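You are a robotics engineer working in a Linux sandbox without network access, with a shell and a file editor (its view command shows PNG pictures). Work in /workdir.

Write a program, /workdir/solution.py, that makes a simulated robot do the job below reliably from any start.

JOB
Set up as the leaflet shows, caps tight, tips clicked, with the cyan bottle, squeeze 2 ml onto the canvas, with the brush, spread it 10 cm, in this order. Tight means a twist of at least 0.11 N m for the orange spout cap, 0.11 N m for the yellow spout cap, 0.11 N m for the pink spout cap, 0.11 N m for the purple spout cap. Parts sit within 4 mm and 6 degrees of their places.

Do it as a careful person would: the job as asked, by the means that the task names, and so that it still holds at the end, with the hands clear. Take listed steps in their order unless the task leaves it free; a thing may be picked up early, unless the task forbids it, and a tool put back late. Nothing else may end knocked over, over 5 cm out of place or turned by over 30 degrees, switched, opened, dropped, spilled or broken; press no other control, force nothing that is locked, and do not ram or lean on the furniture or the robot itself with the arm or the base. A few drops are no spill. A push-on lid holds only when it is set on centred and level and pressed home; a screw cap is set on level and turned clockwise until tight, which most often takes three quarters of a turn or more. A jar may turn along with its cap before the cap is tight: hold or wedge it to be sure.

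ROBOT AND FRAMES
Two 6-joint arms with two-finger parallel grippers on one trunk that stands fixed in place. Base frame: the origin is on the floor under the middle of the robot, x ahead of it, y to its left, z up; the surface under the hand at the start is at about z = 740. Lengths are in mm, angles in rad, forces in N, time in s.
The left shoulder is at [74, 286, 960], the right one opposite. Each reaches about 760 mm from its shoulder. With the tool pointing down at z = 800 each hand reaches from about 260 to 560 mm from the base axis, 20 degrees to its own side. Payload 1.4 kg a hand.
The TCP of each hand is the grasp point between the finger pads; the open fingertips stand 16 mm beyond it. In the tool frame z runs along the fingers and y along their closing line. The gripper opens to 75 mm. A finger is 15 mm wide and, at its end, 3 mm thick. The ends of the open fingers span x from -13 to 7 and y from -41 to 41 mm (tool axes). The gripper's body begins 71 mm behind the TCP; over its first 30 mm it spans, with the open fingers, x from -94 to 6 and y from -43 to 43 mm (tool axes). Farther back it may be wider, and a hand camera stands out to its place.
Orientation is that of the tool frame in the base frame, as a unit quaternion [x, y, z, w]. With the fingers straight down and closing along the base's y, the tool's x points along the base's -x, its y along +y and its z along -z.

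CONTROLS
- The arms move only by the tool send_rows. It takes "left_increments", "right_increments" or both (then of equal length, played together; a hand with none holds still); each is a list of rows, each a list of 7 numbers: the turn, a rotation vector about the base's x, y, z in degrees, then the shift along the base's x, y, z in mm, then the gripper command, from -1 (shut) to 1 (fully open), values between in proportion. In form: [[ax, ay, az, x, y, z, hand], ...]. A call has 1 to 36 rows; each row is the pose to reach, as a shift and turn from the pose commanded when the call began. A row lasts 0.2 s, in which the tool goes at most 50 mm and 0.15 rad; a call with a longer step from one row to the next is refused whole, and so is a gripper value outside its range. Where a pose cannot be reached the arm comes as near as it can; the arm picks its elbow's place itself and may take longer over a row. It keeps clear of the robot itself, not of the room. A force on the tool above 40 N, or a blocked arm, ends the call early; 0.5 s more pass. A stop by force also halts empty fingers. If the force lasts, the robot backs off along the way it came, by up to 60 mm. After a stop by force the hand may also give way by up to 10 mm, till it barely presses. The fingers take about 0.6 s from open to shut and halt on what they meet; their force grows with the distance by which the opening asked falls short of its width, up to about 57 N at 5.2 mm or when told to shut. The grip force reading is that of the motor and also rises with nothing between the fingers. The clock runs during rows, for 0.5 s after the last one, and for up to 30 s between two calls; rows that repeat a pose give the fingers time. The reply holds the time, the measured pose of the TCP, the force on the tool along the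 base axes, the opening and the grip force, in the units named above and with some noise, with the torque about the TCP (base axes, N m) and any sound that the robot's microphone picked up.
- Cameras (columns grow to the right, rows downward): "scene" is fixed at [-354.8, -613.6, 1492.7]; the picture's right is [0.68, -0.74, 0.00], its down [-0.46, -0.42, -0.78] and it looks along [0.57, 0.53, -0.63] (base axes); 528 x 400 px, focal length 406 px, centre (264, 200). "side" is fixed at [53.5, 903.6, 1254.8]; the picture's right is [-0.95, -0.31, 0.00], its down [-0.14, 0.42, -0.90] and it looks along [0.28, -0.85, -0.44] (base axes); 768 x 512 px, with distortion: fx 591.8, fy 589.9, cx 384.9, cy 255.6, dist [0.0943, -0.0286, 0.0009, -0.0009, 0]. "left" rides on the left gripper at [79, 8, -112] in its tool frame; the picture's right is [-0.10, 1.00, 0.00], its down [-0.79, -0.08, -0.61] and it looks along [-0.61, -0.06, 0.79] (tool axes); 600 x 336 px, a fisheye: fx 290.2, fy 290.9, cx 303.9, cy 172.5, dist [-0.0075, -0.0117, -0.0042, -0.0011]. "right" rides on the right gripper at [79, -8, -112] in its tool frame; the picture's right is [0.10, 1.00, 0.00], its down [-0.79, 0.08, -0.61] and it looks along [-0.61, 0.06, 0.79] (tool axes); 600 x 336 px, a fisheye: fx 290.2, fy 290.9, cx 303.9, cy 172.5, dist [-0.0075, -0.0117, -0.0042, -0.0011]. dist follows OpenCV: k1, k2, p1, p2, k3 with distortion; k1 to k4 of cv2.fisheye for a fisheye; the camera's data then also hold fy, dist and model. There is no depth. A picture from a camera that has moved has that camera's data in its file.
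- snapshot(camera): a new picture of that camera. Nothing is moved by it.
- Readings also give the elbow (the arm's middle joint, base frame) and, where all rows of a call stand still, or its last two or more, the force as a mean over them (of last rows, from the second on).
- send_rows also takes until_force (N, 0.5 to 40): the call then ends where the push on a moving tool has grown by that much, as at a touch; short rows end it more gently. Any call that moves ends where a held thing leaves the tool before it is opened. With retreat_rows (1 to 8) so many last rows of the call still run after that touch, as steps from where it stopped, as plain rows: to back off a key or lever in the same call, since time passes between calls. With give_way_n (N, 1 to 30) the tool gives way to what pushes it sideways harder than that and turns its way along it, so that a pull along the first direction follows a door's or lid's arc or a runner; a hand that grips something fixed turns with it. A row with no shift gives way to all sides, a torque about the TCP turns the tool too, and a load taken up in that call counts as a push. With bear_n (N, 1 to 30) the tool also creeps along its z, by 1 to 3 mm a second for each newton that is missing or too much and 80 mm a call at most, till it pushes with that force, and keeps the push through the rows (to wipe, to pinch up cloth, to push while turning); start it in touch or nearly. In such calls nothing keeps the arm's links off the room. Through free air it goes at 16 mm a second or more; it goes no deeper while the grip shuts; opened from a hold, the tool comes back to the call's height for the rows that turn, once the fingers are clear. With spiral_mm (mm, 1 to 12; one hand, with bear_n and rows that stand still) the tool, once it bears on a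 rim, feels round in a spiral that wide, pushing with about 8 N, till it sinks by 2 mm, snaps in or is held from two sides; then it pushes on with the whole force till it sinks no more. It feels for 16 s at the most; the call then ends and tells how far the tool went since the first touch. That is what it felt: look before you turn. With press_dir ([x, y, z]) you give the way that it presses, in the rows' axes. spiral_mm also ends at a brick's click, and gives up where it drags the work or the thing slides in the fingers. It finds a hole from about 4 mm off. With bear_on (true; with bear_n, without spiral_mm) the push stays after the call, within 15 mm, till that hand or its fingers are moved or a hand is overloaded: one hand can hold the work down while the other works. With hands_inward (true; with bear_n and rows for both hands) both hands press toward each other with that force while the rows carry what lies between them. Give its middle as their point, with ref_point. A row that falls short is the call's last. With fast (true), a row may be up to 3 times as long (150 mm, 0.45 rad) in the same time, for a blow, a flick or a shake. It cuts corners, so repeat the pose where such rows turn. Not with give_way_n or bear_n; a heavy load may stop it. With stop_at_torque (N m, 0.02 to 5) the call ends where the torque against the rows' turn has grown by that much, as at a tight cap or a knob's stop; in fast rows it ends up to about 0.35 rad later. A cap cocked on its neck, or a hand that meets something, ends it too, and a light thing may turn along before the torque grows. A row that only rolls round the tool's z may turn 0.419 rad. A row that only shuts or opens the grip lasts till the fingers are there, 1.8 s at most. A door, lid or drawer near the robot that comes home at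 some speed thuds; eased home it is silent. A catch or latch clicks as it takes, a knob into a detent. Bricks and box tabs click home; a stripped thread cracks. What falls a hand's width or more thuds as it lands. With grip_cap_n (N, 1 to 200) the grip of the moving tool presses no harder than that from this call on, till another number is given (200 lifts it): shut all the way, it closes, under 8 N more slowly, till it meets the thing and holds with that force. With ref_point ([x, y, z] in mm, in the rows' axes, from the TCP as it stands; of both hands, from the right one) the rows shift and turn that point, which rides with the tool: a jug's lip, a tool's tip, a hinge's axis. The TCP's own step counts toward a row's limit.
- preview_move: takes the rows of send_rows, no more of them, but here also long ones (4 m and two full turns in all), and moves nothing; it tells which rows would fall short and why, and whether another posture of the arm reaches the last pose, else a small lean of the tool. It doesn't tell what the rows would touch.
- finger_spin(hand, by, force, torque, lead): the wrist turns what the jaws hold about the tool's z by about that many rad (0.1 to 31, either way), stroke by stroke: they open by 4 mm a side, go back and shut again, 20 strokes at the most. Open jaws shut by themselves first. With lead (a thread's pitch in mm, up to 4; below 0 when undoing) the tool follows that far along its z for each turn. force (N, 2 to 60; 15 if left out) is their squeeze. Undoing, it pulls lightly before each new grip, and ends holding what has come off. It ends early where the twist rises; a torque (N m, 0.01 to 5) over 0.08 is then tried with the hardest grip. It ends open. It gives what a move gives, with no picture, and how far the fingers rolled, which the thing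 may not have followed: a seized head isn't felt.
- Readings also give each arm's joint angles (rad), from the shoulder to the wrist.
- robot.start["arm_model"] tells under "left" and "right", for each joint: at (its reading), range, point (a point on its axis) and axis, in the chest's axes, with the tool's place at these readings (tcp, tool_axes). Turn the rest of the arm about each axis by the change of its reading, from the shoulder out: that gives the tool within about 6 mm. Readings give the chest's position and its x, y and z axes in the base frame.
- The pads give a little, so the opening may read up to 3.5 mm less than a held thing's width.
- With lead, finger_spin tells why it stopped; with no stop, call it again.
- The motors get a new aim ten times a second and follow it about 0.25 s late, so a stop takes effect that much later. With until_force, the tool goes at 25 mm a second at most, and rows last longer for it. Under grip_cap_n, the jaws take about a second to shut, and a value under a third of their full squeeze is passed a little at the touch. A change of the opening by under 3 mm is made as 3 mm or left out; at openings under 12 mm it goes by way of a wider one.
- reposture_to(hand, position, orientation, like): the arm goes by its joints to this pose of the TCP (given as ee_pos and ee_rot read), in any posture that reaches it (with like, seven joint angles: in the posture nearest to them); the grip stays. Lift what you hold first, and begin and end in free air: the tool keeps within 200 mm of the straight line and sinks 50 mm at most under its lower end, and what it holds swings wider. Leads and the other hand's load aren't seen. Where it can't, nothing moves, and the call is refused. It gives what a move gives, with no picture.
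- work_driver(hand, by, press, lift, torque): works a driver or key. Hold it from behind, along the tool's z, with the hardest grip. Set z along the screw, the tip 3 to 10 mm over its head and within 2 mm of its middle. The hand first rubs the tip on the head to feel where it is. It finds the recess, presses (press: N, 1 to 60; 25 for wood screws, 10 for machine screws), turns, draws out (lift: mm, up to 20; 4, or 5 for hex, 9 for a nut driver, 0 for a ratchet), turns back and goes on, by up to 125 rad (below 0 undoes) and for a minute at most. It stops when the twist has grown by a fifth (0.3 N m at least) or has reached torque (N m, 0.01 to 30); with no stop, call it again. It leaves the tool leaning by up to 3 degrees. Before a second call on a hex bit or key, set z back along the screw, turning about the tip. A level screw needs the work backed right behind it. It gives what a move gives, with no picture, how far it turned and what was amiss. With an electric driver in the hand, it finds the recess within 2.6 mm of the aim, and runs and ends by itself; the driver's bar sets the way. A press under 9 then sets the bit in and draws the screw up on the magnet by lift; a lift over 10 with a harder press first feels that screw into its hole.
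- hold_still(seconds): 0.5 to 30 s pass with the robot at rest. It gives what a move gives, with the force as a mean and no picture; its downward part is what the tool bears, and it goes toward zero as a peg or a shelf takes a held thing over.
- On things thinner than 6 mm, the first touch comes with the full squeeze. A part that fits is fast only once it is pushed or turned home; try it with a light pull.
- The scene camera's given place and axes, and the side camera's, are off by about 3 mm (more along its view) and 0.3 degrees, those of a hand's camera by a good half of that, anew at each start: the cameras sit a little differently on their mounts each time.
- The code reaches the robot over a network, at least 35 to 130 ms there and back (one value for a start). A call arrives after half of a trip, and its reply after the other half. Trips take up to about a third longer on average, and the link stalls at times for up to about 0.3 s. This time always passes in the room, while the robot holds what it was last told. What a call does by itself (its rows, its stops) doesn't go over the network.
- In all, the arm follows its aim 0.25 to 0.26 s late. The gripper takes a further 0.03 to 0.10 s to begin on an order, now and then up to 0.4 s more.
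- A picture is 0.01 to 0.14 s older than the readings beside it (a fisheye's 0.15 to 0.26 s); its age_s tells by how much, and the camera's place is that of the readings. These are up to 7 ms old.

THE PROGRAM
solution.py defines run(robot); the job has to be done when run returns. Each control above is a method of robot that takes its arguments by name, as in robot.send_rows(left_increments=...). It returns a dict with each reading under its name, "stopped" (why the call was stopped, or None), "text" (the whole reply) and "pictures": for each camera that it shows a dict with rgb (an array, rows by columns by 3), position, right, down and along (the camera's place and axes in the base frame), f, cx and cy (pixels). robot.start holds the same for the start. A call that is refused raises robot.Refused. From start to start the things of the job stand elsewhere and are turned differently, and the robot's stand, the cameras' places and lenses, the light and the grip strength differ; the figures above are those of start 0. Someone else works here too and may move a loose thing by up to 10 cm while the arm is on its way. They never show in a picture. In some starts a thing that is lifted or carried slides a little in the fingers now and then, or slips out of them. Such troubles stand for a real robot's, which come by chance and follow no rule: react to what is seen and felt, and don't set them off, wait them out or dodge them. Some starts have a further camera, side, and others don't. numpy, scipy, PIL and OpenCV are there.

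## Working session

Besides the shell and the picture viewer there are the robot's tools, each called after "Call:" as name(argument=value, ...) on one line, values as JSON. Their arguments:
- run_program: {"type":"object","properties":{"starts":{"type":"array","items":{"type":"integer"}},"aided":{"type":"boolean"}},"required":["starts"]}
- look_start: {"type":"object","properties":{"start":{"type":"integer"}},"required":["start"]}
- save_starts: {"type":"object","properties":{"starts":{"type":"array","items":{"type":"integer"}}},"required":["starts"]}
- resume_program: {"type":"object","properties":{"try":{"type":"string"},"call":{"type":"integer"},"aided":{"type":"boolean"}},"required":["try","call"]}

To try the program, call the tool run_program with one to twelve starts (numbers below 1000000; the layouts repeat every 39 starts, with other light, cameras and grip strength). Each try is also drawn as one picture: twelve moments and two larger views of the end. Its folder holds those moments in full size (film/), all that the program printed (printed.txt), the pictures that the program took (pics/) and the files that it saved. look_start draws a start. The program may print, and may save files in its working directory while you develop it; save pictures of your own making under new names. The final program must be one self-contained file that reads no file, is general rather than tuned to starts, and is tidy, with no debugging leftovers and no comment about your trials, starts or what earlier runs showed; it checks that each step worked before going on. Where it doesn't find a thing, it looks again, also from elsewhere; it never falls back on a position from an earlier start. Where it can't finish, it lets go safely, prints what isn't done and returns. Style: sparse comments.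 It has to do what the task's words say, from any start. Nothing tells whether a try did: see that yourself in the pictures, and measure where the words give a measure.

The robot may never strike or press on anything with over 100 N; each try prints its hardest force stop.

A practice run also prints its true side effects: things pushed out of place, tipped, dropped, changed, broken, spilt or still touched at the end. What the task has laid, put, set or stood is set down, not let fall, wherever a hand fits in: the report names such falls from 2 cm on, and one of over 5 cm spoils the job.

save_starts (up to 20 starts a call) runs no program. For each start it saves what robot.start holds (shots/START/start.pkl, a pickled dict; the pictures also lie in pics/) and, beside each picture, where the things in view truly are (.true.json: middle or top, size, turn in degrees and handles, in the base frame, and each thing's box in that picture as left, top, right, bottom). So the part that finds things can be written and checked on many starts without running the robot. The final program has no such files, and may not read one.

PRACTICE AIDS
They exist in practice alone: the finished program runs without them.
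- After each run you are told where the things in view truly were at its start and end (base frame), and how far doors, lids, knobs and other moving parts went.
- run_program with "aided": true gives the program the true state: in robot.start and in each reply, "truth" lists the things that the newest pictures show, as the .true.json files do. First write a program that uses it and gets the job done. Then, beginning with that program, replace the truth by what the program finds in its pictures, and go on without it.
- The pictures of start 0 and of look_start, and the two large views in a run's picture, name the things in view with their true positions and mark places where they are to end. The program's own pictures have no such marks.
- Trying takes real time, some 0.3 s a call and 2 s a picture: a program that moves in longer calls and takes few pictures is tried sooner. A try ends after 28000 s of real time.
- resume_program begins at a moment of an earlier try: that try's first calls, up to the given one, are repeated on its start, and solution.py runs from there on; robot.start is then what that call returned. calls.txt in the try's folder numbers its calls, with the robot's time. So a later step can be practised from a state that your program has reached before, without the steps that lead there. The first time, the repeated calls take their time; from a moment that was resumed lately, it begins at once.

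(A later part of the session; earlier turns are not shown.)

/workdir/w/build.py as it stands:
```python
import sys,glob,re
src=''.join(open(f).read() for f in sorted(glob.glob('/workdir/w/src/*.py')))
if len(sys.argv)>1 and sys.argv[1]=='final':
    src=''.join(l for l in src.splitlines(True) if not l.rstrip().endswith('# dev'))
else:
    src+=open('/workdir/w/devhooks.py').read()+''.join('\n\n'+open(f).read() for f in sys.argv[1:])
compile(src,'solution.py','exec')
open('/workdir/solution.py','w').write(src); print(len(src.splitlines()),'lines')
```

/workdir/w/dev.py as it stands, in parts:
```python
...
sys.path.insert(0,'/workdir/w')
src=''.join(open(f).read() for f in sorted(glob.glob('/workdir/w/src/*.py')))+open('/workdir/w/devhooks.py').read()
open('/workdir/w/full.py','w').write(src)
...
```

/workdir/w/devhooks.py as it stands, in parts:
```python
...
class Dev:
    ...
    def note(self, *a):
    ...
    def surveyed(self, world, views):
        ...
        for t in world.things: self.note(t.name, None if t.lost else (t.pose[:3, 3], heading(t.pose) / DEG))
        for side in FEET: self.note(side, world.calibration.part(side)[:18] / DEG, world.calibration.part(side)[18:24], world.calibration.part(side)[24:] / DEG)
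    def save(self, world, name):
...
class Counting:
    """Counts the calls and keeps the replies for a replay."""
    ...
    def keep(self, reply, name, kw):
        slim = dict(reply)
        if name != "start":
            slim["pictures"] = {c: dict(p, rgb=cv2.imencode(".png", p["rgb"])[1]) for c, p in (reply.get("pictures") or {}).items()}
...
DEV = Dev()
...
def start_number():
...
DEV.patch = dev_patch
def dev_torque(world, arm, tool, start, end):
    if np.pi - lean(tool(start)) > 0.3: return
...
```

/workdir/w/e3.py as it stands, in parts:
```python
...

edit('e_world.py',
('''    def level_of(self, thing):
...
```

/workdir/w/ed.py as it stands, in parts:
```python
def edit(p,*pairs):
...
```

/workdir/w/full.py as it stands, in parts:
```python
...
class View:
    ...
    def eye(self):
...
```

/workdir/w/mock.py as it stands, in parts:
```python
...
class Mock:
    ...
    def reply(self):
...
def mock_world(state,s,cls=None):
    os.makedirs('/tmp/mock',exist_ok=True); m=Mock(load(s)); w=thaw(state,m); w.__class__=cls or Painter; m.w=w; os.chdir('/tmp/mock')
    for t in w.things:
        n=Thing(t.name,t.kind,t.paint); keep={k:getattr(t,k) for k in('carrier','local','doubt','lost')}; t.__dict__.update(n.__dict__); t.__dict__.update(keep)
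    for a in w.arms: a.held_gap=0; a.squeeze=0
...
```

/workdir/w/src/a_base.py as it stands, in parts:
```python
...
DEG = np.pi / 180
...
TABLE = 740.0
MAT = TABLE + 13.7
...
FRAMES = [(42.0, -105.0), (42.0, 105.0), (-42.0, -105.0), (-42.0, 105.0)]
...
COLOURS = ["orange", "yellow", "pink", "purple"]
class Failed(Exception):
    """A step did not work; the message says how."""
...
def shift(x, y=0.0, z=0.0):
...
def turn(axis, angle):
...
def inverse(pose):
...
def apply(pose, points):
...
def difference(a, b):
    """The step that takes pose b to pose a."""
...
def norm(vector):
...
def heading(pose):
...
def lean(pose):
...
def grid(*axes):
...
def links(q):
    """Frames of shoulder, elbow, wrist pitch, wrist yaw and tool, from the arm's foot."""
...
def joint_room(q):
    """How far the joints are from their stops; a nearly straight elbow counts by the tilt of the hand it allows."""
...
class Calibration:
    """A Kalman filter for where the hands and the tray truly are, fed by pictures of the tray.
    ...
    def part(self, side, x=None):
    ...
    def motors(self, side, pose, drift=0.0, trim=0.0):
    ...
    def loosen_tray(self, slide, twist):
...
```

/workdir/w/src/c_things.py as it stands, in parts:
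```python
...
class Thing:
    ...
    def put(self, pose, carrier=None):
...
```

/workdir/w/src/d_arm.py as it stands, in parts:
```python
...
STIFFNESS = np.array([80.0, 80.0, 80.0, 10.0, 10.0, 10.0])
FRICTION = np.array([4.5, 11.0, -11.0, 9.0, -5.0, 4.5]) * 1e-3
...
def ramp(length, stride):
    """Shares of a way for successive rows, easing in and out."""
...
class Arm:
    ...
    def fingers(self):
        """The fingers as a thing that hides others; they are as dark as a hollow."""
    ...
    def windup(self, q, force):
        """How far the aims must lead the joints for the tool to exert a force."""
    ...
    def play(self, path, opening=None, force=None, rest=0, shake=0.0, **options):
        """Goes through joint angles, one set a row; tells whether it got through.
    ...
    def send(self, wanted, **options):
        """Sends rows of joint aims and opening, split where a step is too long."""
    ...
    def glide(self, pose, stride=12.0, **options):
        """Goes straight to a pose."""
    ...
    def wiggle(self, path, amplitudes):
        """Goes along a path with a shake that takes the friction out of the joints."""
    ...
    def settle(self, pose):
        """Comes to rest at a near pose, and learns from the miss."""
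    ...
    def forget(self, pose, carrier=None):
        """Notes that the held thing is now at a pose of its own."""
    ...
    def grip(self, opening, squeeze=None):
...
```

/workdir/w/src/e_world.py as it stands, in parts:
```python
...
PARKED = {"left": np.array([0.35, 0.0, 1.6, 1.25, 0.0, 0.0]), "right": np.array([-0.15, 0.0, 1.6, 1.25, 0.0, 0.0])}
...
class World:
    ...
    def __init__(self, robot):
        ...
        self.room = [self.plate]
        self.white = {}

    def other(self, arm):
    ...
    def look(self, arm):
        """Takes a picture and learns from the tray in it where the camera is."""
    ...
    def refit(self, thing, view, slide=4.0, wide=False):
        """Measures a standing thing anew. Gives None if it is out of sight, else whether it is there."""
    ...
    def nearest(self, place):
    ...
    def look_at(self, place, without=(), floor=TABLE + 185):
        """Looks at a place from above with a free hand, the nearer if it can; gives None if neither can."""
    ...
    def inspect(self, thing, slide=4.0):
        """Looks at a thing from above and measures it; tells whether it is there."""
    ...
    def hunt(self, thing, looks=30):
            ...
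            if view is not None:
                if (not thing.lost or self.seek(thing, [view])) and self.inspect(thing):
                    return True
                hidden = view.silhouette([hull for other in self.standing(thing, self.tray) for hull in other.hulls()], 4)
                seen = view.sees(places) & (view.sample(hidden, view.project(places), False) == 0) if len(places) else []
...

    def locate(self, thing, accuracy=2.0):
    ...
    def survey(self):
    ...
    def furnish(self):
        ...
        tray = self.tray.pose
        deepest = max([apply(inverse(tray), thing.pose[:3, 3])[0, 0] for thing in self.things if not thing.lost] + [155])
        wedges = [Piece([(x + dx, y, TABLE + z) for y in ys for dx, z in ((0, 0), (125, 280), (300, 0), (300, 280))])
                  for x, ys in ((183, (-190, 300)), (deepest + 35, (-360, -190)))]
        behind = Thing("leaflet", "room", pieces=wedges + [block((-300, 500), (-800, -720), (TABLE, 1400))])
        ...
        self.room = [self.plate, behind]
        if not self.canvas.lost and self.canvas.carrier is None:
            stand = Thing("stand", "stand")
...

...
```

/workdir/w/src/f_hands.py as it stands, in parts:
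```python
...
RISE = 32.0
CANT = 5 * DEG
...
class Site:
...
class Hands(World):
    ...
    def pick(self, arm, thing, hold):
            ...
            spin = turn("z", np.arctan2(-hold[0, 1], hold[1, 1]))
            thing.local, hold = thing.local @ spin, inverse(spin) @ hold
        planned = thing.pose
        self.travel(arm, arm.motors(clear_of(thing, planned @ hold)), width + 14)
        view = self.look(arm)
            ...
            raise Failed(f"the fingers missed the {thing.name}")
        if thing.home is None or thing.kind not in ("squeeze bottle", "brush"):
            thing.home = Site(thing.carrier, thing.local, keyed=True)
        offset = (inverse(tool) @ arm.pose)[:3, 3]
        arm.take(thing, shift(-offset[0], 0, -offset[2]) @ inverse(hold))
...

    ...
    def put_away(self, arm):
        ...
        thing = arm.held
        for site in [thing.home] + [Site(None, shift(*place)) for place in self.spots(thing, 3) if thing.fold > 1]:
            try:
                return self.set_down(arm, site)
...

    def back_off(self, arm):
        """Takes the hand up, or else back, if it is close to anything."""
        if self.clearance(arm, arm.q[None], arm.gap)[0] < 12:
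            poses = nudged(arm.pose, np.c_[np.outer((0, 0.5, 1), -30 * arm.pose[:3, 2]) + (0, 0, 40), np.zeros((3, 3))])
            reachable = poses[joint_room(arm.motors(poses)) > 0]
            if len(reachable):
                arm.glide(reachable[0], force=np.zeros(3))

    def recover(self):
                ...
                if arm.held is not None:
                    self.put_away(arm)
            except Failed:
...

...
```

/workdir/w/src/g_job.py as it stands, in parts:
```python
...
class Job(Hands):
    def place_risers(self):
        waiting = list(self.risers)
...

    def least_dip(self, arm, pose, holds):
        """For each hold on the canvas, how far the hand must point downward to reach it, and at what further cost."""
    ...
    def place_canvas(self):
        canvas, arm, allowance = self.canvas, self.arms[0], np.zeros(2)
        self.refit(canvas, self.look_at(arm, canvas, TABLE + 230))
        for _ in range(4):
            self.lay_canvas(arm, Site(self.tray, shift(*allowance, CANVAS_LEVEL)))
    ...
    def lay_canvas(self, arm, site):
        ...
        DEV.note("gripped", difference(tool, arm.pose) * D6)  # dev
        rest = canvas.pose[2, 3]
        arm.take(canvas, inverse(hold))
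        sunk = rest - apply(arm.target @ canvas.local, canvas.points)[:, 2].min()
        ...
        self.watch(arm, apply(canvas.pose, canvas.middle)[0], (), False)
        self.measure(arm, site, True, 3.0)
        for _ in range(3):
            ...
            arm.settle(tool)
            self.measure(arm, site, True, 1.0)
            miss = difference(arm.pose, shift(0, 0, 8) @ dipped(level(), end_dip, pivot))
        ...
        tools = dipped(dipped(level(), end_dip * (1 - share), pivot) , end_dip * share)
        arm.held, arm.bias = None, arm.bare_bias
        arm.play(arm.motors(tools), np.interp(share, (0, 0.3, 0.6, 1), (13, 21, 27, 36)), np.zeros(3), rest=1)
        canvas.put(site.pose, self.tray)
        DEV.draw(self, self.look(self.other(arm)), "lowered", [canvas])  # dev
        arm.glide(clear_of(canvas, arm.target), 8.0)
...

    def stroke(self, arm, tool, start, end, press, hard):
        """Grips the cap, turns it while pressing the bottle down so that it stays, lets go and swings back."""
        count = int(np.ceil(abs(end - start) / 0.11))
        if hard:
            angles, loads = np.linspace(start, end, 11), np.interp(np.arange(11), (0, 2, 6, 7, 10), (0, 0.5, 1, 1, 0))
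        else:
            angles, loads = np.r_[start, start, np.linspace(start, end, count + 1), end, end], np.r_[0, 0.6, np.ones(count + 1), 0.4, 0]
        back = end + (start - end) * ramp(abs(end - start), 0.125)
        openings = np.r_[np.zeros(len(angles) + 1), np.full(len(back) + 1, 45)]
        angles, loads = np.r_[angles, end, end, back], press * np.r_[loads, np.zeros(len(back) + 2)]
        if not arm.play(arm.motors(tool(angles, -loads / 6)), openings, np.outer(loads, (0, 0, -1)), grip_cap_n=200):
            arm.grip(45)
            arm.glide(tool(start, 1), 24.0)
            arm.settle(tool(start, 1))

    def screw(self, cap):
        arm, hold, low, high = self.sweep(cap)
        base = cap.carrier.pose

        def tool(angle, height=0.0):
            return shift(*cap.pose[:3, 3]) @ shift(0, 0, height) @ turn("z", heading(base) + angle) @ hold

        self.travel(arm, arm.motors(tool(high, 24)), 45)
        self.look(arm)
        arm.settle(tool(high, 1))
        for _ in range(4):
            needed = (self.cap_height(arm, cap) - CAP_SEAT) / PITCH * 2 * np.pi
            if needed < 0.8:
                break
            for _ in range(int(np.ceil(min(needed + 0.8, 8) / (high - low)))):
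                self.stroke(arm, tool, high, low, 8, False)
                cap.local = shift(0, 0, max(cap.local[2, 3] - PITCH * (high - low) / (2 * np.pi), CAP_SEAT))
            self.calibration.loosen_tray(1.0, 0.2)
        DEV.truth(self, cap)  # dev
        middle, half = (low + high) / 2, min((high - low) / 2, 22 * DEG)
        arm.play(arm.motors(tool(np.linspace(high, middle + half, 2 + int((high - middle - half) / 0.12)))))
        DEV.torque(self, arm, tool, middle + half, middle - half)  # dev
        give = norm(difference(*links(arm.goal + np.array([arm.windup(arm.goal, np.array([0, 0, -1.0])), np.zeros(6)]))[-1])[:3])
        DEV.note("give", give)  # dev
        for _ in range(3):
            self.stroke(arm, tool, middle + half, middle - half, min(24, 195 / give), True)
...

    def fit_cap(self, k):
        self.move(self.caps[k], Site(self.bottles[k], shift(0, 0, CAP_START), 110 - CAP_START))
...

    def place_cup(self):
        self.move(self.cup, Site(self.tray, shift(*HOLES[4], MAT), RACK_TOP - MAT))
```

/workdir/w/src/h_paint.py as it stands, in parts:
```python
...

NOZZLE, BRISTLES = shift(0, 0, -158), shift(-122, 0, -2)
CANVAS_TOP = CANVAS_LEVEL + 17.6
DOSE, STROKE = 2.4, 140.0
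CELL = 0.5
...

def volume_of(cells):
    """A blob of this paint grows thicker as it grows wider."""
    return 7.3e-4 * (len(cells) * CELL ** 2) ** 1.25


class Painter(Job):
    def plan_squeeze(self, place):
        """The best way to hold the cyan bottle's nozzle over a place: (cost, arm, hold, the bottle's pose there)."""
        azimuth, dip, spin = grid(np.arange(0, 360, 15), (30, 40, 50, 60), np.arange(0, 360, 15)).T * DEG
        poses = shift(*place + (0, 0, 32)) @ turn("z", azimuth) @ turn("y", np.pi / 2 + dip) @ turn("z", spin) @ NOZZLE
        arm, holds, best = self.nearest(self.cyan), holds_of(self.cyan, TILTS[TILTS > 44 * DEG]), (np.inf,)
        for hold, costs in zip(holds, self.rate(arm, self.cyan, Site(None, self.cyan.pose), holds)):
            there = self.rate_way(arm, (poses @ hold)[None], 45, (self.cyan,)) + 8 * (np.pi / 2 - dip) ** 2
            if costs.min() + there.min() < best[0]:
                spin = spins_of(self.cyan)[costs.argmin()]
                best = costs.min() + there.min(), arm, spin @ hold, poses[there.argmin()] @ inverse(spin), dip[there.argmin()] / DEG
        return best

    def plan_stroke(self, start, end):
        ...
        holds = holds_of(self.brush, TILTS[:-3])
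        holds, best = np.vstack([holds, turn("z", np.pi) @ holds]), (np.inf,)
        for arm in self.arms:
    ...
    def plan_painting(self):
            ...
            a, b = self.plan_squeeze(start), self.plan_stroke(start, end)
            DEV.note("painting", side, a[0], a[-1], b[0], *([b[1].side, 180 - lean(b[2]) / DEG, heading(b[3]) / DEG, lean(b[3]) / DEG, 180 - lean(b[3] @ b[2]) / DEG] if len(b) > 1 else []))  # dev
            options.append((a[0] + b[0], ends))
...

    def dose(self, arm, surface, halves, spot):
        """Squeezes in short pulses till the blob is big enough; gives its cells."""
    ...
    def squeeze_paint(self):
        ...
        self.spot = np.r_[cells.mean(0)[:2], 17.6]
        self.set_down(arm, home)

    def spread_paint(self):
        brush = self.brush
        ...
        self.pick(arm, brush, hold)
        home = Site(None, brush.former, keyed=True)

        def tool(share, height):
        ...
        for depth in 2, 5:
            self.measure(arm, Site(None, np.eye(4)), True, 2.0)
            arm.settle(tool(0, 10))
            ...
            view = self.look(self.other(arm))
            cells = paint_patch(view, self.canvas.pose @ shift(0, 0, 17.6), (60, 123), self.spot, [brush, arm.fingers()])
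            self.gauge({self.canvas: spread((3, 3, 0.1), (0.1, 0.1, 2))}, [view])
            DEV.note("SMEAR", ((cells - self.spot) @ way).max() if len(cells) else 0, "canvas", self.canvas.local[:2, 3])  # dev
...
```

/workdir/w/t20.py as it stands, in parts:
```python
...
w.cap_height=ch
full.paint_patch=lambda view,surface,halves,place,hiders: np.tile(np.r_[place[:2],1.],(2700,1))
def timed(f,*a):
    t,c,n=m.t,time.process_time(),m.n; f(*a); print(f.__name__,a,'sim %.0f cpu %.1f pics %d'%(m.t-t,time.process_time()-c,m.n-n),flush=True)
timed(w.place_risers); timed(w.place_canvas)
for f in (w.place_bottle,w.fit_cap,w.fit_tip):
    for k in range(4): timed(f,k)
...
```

```bash
cd /workdir/w; cat > e4.py <<'E'
from ed import edit
edit('f_hands.py',
('''            thing.local, hold = thing.local @ spin, inverse(spin) @ hold
''','''            thing.local, hold = thing.local @ spin, inverse(spin) @ hold
            thing.home = None if thing.home is None else thing.home @ spin
'''),
('''        if thing.home is None or thing.kind not in ("squeeze bottle", "brush"):
            thing.home = Site(thing.carrier, thing.local, keyed=True)
''','''        thing.home = thing.pose if thing.home is None else thing.home
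'''),
('''        for site in [thing.home] + [Site(None, shift(*place)) for place in self.spots(thing, 3) if thing.fold > 1]:
''','''        spots = [Site(None, shift(*place)) for place in self.spots(thing, 3) if thing.fold > 1]
        for site in [Site(None, thing.home, keyed=thing is self.cyan)] + spots:
'''),
('''        if self.clearance(arm, arm.q[None], arm.gap)[0] < 12:
''','''        if self.clearance(arm, arm.q[None], arm.gap)[0] < 12:
            if arm.held is None:
                arm.grip(arm.gap + 12)
'''))
edit('e_world.py',
('        self.white = {}\n','        self.white, self.deepest = {}, 155.0\n'),
('''        deepest = max([apply(inverse(tray), thing.pose[:3, 3])[0, 0] for thing in self.things if not thing.lost] + [155])
''','''        self.deepest = max([apply(inverse(tray), thing.pose[:3, 3])[0, 0] for thing in self.things if not thing.lost] + [self.deepest])
'''),
('(deepest + 35,','(self.deepest + 35,'),
('if not self.canvas.lost and self.canvas.carrier is None:','if not self.canvas.lost and len(self.fixtures) == 1:'),
('''and self.inspect(thing):
                    return True''','''and self.inspect(thing):
                    self.furnish()
                    return True'''))
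edit('g_job.py',
('    def place_risers(self):','    def least_dip','''    def place_riser(self, k):
        site = Site(self.tray, shift(*FRAMES[k], MAT), 5.0)
        waiting = self.risers[k:]
        waiting.sort(key=lambda riser: -1 if riser.carrier else np.inf if riser.lost else self.leg(riser, Site(None, riser.pose), site)[0])
        self.risers[k:] = waiting
        self.move(waiting[0], site)

'''),
('        self.refit(canvas, self.look_at(arm, canvas, TABLE + 230))\n','        self.locate(canvas, 0.0)\n'),
('''        rest = canvas.pose[2, 3]
        arm.take''','''        if abs(arm.gap - GRIPS["canvas"][0] + 1) > 4:
            arm.grip(44)
            arm.glide(clear_of(canvas, arm.target), 8.0)
            raise Failed("the fingers missed the canvas")
        rest = canvas.pose[2, 3]
        canvas.home = canvas.pose
        arm.take'''),
('self.measure(arm, site, True, 3.0)','self.measure(arm, self.tray, True, 3.0, 3.0)\n        arm.grasp = canvas.local'),
('self.measure(arm, site, True, 1.0)','self.measure(arm, self.tray, True, 1.5, 1.0)'),
('''        arm.held, arm.bias = None, arm.bare_bias
        arm.play(''','''        arm.forget(site.pose, self.tray)
        arm.play('''),
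('        canvas.put(site.pose, self.tray)\n',''),
('    def stroke(self','    def fit_cap','''    def stroke(self, arm, tool, start, end, press, hard):
        """Grips the cap, turns it while pressing the bottle down so that it stays, lets go and swings back."""
        count = int(np.ceil(abs(end - start) / 0.12))
        if hard:
            angles, loads = np.linspace(start, end, 9), np.interp(np.arange(9), (0, 2, 6), (0, 0.5, 1))
        else:
            angles, loads = np.r_[start, start, np.linspace(start, end, count + 1)], np.r_[0, 0.6, np.ones(count + 1)]
        back = end + (start - end) * ramp(abs(end - start), 0.13)
        easing = np.array([0.7, 0.35, 0] if hard else [0.4, 0])
        turning = len(angles)
        openings = np.r_[np.zeros(turning + len(easing) + 1), np.full(len(back) + 1, 45)]
        angles, loads = np.r_[angles, np.full(len(easing) + 2, end), back], press * np.r_[loads, easing, np.zeros(len(back) + 2)]
        path, forces, twist = arm.motors(tool(angles, -loads / 6)), np.outer(loads, (0, 0, -1)), 0.0
        cut = turning if hard else len(path)
        through = arm.play(path[:cut], openings[:cut], forces[:cut], grip_cap_n=200)
        if through and hard:
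            lag = arm.aim - arm.q - arm.bias - arm.windup(arm.goal, arm.force)
            twist = (lag[5] - FRICTION[5]) * STIFFNESS[5] / -arm.pose[2, 2]
            DEV.note("TWIST", press, twist, lag * STIFFNESS, arm.gap)  # dev
            through = arm.play(path[cut:], openings[cut:], forces[cut:])
        if not through:
            arm.grip(45)
            arm.glide(tool(start, 1), 24.0)
            arm.settle(tool(start, 1))
        return twist

    def screw(self, k):
        cap = self.caps[k]
        if cap.carrier is not self.bottles[k] or cap.lost:
            self.set_cap(k)
        arm, hold, low, high = self.sweep(cap)
        base = cap.carrier.pose

        def tool(angle, height=0.0):
            return shift(*cap.pose[:3, 3]) @ shift(0, 0, height) @ turn("z", heading(base) + angle) @ hold

        self.travel(arm, arm.motors(tool(high, 24)), 45)
        self.look(arm)
        arm.settle(tool(high, 1))
        for _ in range(4):
            above = self.cap_height(arm, cap) - CAP_SEAT
            angle = np.clip(above + 0.7, 0.3, 4.0) / PITCH * 2 * np.pi
            count = int(np.ceil(angle / (high - low)))
            for _ in range(count):
                self.stroke(arm, tool, high, high - angle / count, 8, False)
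                cap.local = shift(0, 0, max(cap.local[2, 3] - PITCH * angle / count / (2 * np.pi), CAP_SEAT))
            self.calibration.loosen_tray(1.0, 0.2)
            if above < 3.3:
                break
        DEV.truth(self, cap)  # dev
        middle, half = (low + high) / 2, min((high - low) / 2, 22 * DEG)
        arm.play(arm.motors(tool(np.linspace(high, middle + half, 2 + int((high - middle - half) / 0.12)))))
        give = norm(difference(*links(arm.goal + np.array([arm.windup(arm.goal, np.array([0, 0, -1.0])), np.zeros(6)]))[-1])[:3])
        DEV.note("give", give)  # dev
        for _ in range(3):
            self.stroke(arm, tool, middle + half, middle - half, min(22, 195 / give), True)
            DEV.truth(self, cap)  # dev
        above = self.cap_height(arm, cap) - CAP_SEAT
        arm.glide(tool(middle + half, RISE))
        if above > 1.3:
            raise Failed(f"the {cap.name} does not go down its thread")
        cap.local = shift(0, 0, CAP_SEAT)

'''),
('    def fit_cap','    def place_cup','''    def set_cap(self, k):
        self.move(self.caps[k], Site(self.bottles[k], shift(0, 0, CAP_START), 110 - CAP_START))

    def fit_tip(self, k):
        self.move(self.tips[k], Site(self.caps[k], shift(0, 0, 29.5), 10.5))

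'''))
edit('h_paint.py',
('def volume_of(cells):','class Painter','''def volume_of(cells):
    """The ml in a round blob, by the widest circle in it; this paint stands thicker as it grows wider."""
    if len(cells) < 20:
        return 0.0
    index = np.round((cells[:, :2] - cells[:, :2].min(0)) / CELL).astype(int) + 1
    mask = np.zeros(index.max(0) + 2, bool)
    mask[tuple(index.T)] = True
    radius = ndimage.distance_transform_edt(mask).max() * CELL
    DEV.note("blob diameter", 2 * radius, 2 * np.sqrt(len(cells) / np.pi) * CELL)  # dev
    return 1.6e-3 * (np.pi * radius ** 2) ** 1.15


'''),
('''(cost, arm, hold, the bottle's pose there)''','''(cost, arm, hold, the bottle's pose there)'''),
('self.nearest(self.cyan)','self.nearest(self.cyan.pose[:3, 3])'),
('''            there = self.rate_way(arm, (poses @ hold)[None], 45, (self.cyan,)) + 8 * (np.pi / 2 - dip) ** 2
''','''            way = np.array([poses @ hold, poses @ DRAWN_BACK @ hold])
            there = self.rate_way(arm, way, 45, (self.cyan,)) + 8 * (np.pi / 2 - dip) ** 2
'''),
('''                spin = spins_of(self.cyan)[costs.argmin()]
                best = costs.min() + there.min(), arm, spin @ hold, poses[there.argmin()] @ inverse(spin), dip[there.argmin()] / DEG
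''','''                best = costs.min() + there.min(), arm, spins_of(self.cyan)[costs.argmin()] @ hold, poses[there.argmin()]
'''),
('NOZZLE, BRISTLES = shift(0, 0, -158), shift(-122, 0, -2)','NOZZLE, DRAWN_BACK, BRISTLES = shift(0, 0, -158), shift(0, 0, -50), shift(-122, 0, -2)'),
('holds, best = np.vstack([holds, turn("z", np.pi) @ holds]), (np.inf,)','holds, best = shift(-8) @ np.vstack([holds, turn("z", np.pi) @ holds]), (np.inf,)'),
('a[0], a[-1], b[0],','a[0], b[0],'),
('    def dose(self','    def spread_paint','''    def paint_cells(self, view, hiders):
        return paint_patch(view, self.canvas.pose @ shift(0, 0, 17.6), (60, 123), self.spot, hiders)

    def pulse(self, arm, squeeze):
        jog = np.outer((1, -1, 1, -1, 0), (0, 0, 0, 0, 0.006, 0))
        arm.send(np.r_[arm.aim + jog[0], 0][None], grip_cap_n=squeeze)
        arm.send(np.c_[arm.aim - jog[0] + jog[1:], np.zeros(4)], grip_cap_n=GRIPS["squeeze bottle"][2])

    def squeeze_paint(self):
        cyan = self.cyan
        self.locate(cyan)
        if self.spot is None:
            self.spot, self.stroke_end = self.plan_painting()
        place = apply(self.canvas.pose, self.spot)[0]
        _, arm, hold, pose = self.plan_squeeze(place)
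        self.pick(arm, cyan, hold)
        self.measure(arm, None, False)
        DEV.grip_test(self, arm)  # dev
        self.travel(arm, arm.motors(pose @ inverse(cyan.local)))
        self.watch(arm, place, (self.canvas,), False, 22.0)
        squeeze, volume, cells = 10.5, 0.0, []
        for _ in range(12):
            arm.glide(pose @ inverse(cyan.local))
            DEV.pulse(self, arm, squeeze, volume)  # dev
            arm.glide(pose @ DRAWN_BACK @ inverse(cyan.local))
            cells = self.paint_cells(self.look(self.other(arm)), [cyan, arm.fingers()])
            gain, volume = volume_of(cells) - volume, volume_of(cells)
            DEV.note("DOSE", squeeze, "volume", volume, cells.mean(0) if len(cells) else "")  # dev
            if volume > DOSE:
                break
            squeeze += 1.5 * (gain < 0.05)
        if len(cells):
            self.spot = np.r_[cells.mean(0)[:2], 17.6]
        self.put_away(arm)

'''),
('class Painter(Job):\n','class Painter(Job):\n    spot, stroke_end = None, None\n\n'),
('DOSE, STROKE = 2.4, 140.0','DOSE, STROKE = 2.0, 140.0'),
('''        home = Site(None, brush.former, keyed=True)
''',''),
('self.measure(arm, Site(None, np.eye(4)), True, 2.0)','self.measure(arm, None, True)'),
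('''            cells = paint_patch(view, self.canvas.pose @ shift(0, 0, 17.6), (60, 123), self.spot, [brush, arm.fingers()])
''','''            cells = self.paint_cells(view, [brush, arm.fingers()])
'''),
('        self.set_down(arm, home)','        self.put_away(arm)'))
edit('/workdir/w/devhooks.py',
('        slim = dict(reply)\n','        slim = dict(reply); DEV.last_truth = reply.get("truth") or getattr(DEV, "last_truth", [])\n'),
('def dev_torque','', '''def dev_true(thing):
    T = getattr(DEV, "last_truth", [])
    if isinstance(T, dict): T = T.get("things", T)
    word = {"riser": "stool", "cup": "small"}.get(thing.kind, thing.kind)
    T = [t for t in T if word in t["name"] and (thing.paint not in COLOURS or thing.paint in t["name"])]
    if not T: return ""
    t = min(T, key=lambda t: norm(np.array(t["centre"]) - thing.pose[:3, 3]))
    return f"| TRUE {t['centre']} yaw {t.get('yaw')} tilt {t.get('tilt')}"
DEV.true = dev_true
DEV.trials = DEV.grip_test = lambda *a: None
DEV.pulse = lambda w, arm, squeeze, volume: w.pulse(arm, squeeze)
'''),
('[:18] / DEG, world.calibration.part(side)[18:24], world.calibration.part(side)[24:] / DEG)',' / Calibration.UNITS)'))
E
python e4.py
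cat > y4.py <<'E'
def run_keys(arm, tool, keys, side=1, load=0.0):
    keys = np.array(keys, float); row = np.arange(int(keys[-1, 0]) + 1)
    height, x, y, cant = (np.interp(row, keys[:, 0], c) for c in keys.T[1:])
    arm.wiggle(arm.motors(tool(height, x, y * side, cant * side * CANT)), np.interp(row, (0, len(row) - 4, len(row)), (1.2, 1.3, 0.4)))


STRATEGIES = {
    "plain": [(0, 10, 0, 0, 0), (8, 2, 0, 0, 0), (11, 0, 0, 0, 0)],
    "short": [(0, 9, -2.5, -2.5, 1), (5, 1, -2.5, -2.5, 1), (11, 0, 2.5, 4, 1), (15, -1, 0, 0.5, 0.6), (19, -2, 0, 0, 0)],
    "long": [(0, 9, -2.5, -2.5, 1), (5, 1, -2.5, -2.5, 1), (10, 0, 3, 4.5, 1), (14, -0.5, -2.5, 4.5, 1), (17, -0.5, 2.5, 4.5, 1),
             (21, -1, 2.5, -2, 0.8), (24, -1, 0.5, 1, 0.3), (28, -2, 0, 0, 0)],
    "steep": [(0, 9, -3, -3, 1.5), (5, 1.5, -3, -3, 1.5), (11, 1, 2.5, 4, 1.5), (15, -0.5, 1, 2.5, 0.8), (18, -1, -1.5, 2, 0.7), (21, -1, 0.5, -1.5, 0.6), (25, -2, 0, 0, 0)]}


def riser_trials(w, arm, site, tool, watched):
    if arm.held.kind != "riser": return
    rng = np.random.default_rng(DEV.calls)
    for name in list(STRATEGIES) * 2:
        keys = STRATEGIES[name]
        if joint_room(arm.motors(tool(10, cant=keys[0][4] * CANT))) < 0: continue
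        bx, by = rng.uniform(-1.2, 1.2, 2)
        moved = lambda h, x=0., y=0., cant=0.: tool(h, x + bx, y + by, cant)
        w.line_up(arm, site, watched, lambda: moved(10, *keys[0][2:4], keys[0][4] * CANT), 2.5)
        run_keys(arm, moved, keys)
        miss = difference(arm.pose, tool(0))[:3]
        DEV.note("TRIAL", name, int(miss[2] < 2.5), "tilt", 180 - lean(tool(0)) / DEG, "bias", np.array([bx, by]), miss, "tray", w.calibration.x[-3:] * (1, 1, 57.3), DEV.true(arm.held))
        arm.glide(tool(13))


def grip_test(w, arm):
    arm.glide(shift(0, 0, -RISE - 2) @ arm.target, force=(0, 0, 0))
    gap, keep = arm.gap, arm.held_gap
    jog = np.outer((1, -1, 1, -1, 1, -1, 1, 0), (0, 0, 0, 0, 0.006, 0))
    DEV.hold = None
    for d in (2.0, 1.6, 1.3, 1.0, 0.8, 0.6, 0.4, 0.2, 0.0, -0.2):
        arm.send(np.c_[arm.aim + jog, np.r_[0, 0, np.full(6, gap - d)]], grip_cap_n=11)
        DEV.note("HOLD", d, arm.squeeze, arm.gap)
        if 4 < arm.squeeze < 7.5 and DEV.hold is None: DEV.hold = gap - d
        if arm.squeeze < 3: break
    arm.grip(0, 2); DEV.note("HOLD after", arm.squeeze, DEV.hold)
    arm.glide(shift(0, 0, RISE + 2) @ arm.target, force=(0, 0, 1))


def short_pulse(w, arm, squeeze, volume):
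    if DEV.hold is None: return w.pulse(arm, squeeze)
    DEV.pulses = getattr(DEV, "pulses", 0) + 1
    rows = (1, 2, 1, 3, 2, 2, 2, 2, 2, 2, 2, 2, 2)[DEV.pulses - 1]
    jog = np.outer((1, -1, 1, -1, 1, 0), (0, 0, 0, 0, 0.006, 0))
    arm.send(np.c_[arm.aim + jog, np.r_[np.zeros(rows), np.full(6 - rows, DEV.hold)]], grip_cap_n=squeeze)
    DEV.note("PULSE", rows)
    arm.grip(0, 2)


def run(robot):
    w = Painter(Counting(robot)); w.survey(); DEV.save(w, "survey")
    n = start_number()
    if n in (23, 2, 5, 10, 35, 27):
        DEV.trials = riser_trials
    if n in (0, 6, 36):
        DEV.grip_test, DEV.pulse = grip_test, short_pulse
    for k in range(4 if n not in (23, 2, 5, 10, 35, 27) else 3): w.insist(w.place_riser, k)
    DEV.save(w, "risers")
    if n not in (23, 2, 5, 10, 35, 27):
        w.insist(w.place_canvas); DEV.save(w, "canvas")
        w.insist(w.squeeze_paint); DEV.save(w, "paint")
        if n != 15: w.insist(w.spread_paint)
    for arm in w.arms:
        w.travel(arm, PARKED[arm.side])
    DEV.save(w, "end")
E
python - <<'E'
from ed import edit
edit('/workdir/w/mock.py',
('    for t in w.things:\n        n=Thing','''    c=w.calibration
    if len(c.x)==57:
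        n=Calibration(); keep=np.r_[0:21,24:30,30:51,54:63]; n.x[[21,22,23,51,52,53]]=0; n.x[keep]=c.x; n.covariance[np.ix_(keep,keep)]=c.covariance; c.x,c.covariance=n.x,n.covariance
    w.deepest=getattr(w,'deepest',155)
    for t in w.things:\n        n=Thing'''))
edit('/workdir/w/t20.py',
('timed(w.place_risers); timed(w.place_canvas)','for k in range(4): timed(w.place_riser,k)\ntimed(w.place_canvas)'),
('w.fit_cap','w.screw'),
('np.tile(np.r_[place[:2],1.],(2700,1))','(lambda c:c[norm(c[:,:2])<14]+np.r_[place[:2],0])(grid(np.arange(-15,15,.5),np.arange(-15,15,.5),[1]))'))
E
python t20.py 021_start0
```

```text
place_riser (0,) sim 37 cpu 2.0 pics 7
place_riser (1,) sim 36 cpu 1.9 pics 7
place_riser (2,) sim 44 cpu 2.3 pics 7
place_riser (3,) sim 38 cpu 1.6 pics 7
place_canvas () sim 48 cpu 3.3 pics 10
place_bottle (0,) sim 40 cpu 2.0 pics 7
place_bottle (1,) sim 34 cpu 2.1 pics 7
place_bottle (2,) sim 28 cpu 1.9 pics 7
place_bottle (3,) sim 31 cpu 2.1 pics 7
screw (0,) sim 141 cpu 4.3 pics 8
screw (1,) sim 140 cpu 3.6 pics 8
screw (2,) sim 134 cpu 3.2 pics 8
screw (3,) sim 137 cpu 3.7 pics 8
fit_tip (0,) sim 43 cpu 2.9 pics 8
fit_tip (1,) sim 35 cpu 2.5 pics 8
fit_tip (2,) sim 40 cpu 1.9 pics 8
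fit_tip (3,) sim 42 cpu 1.9 pics 8
place_cup () sim 31 cpu 1.4 pics 7
squeeze_paint () sim 69 cpu 2.4 pics 4
spread_paint () sim 74 cpu 2.8 pics 8
1222.1499999999999 149 51.042826312
```

```bash
cd /workdir/w; python build.py y4.py
```

```text
2261 lines
```

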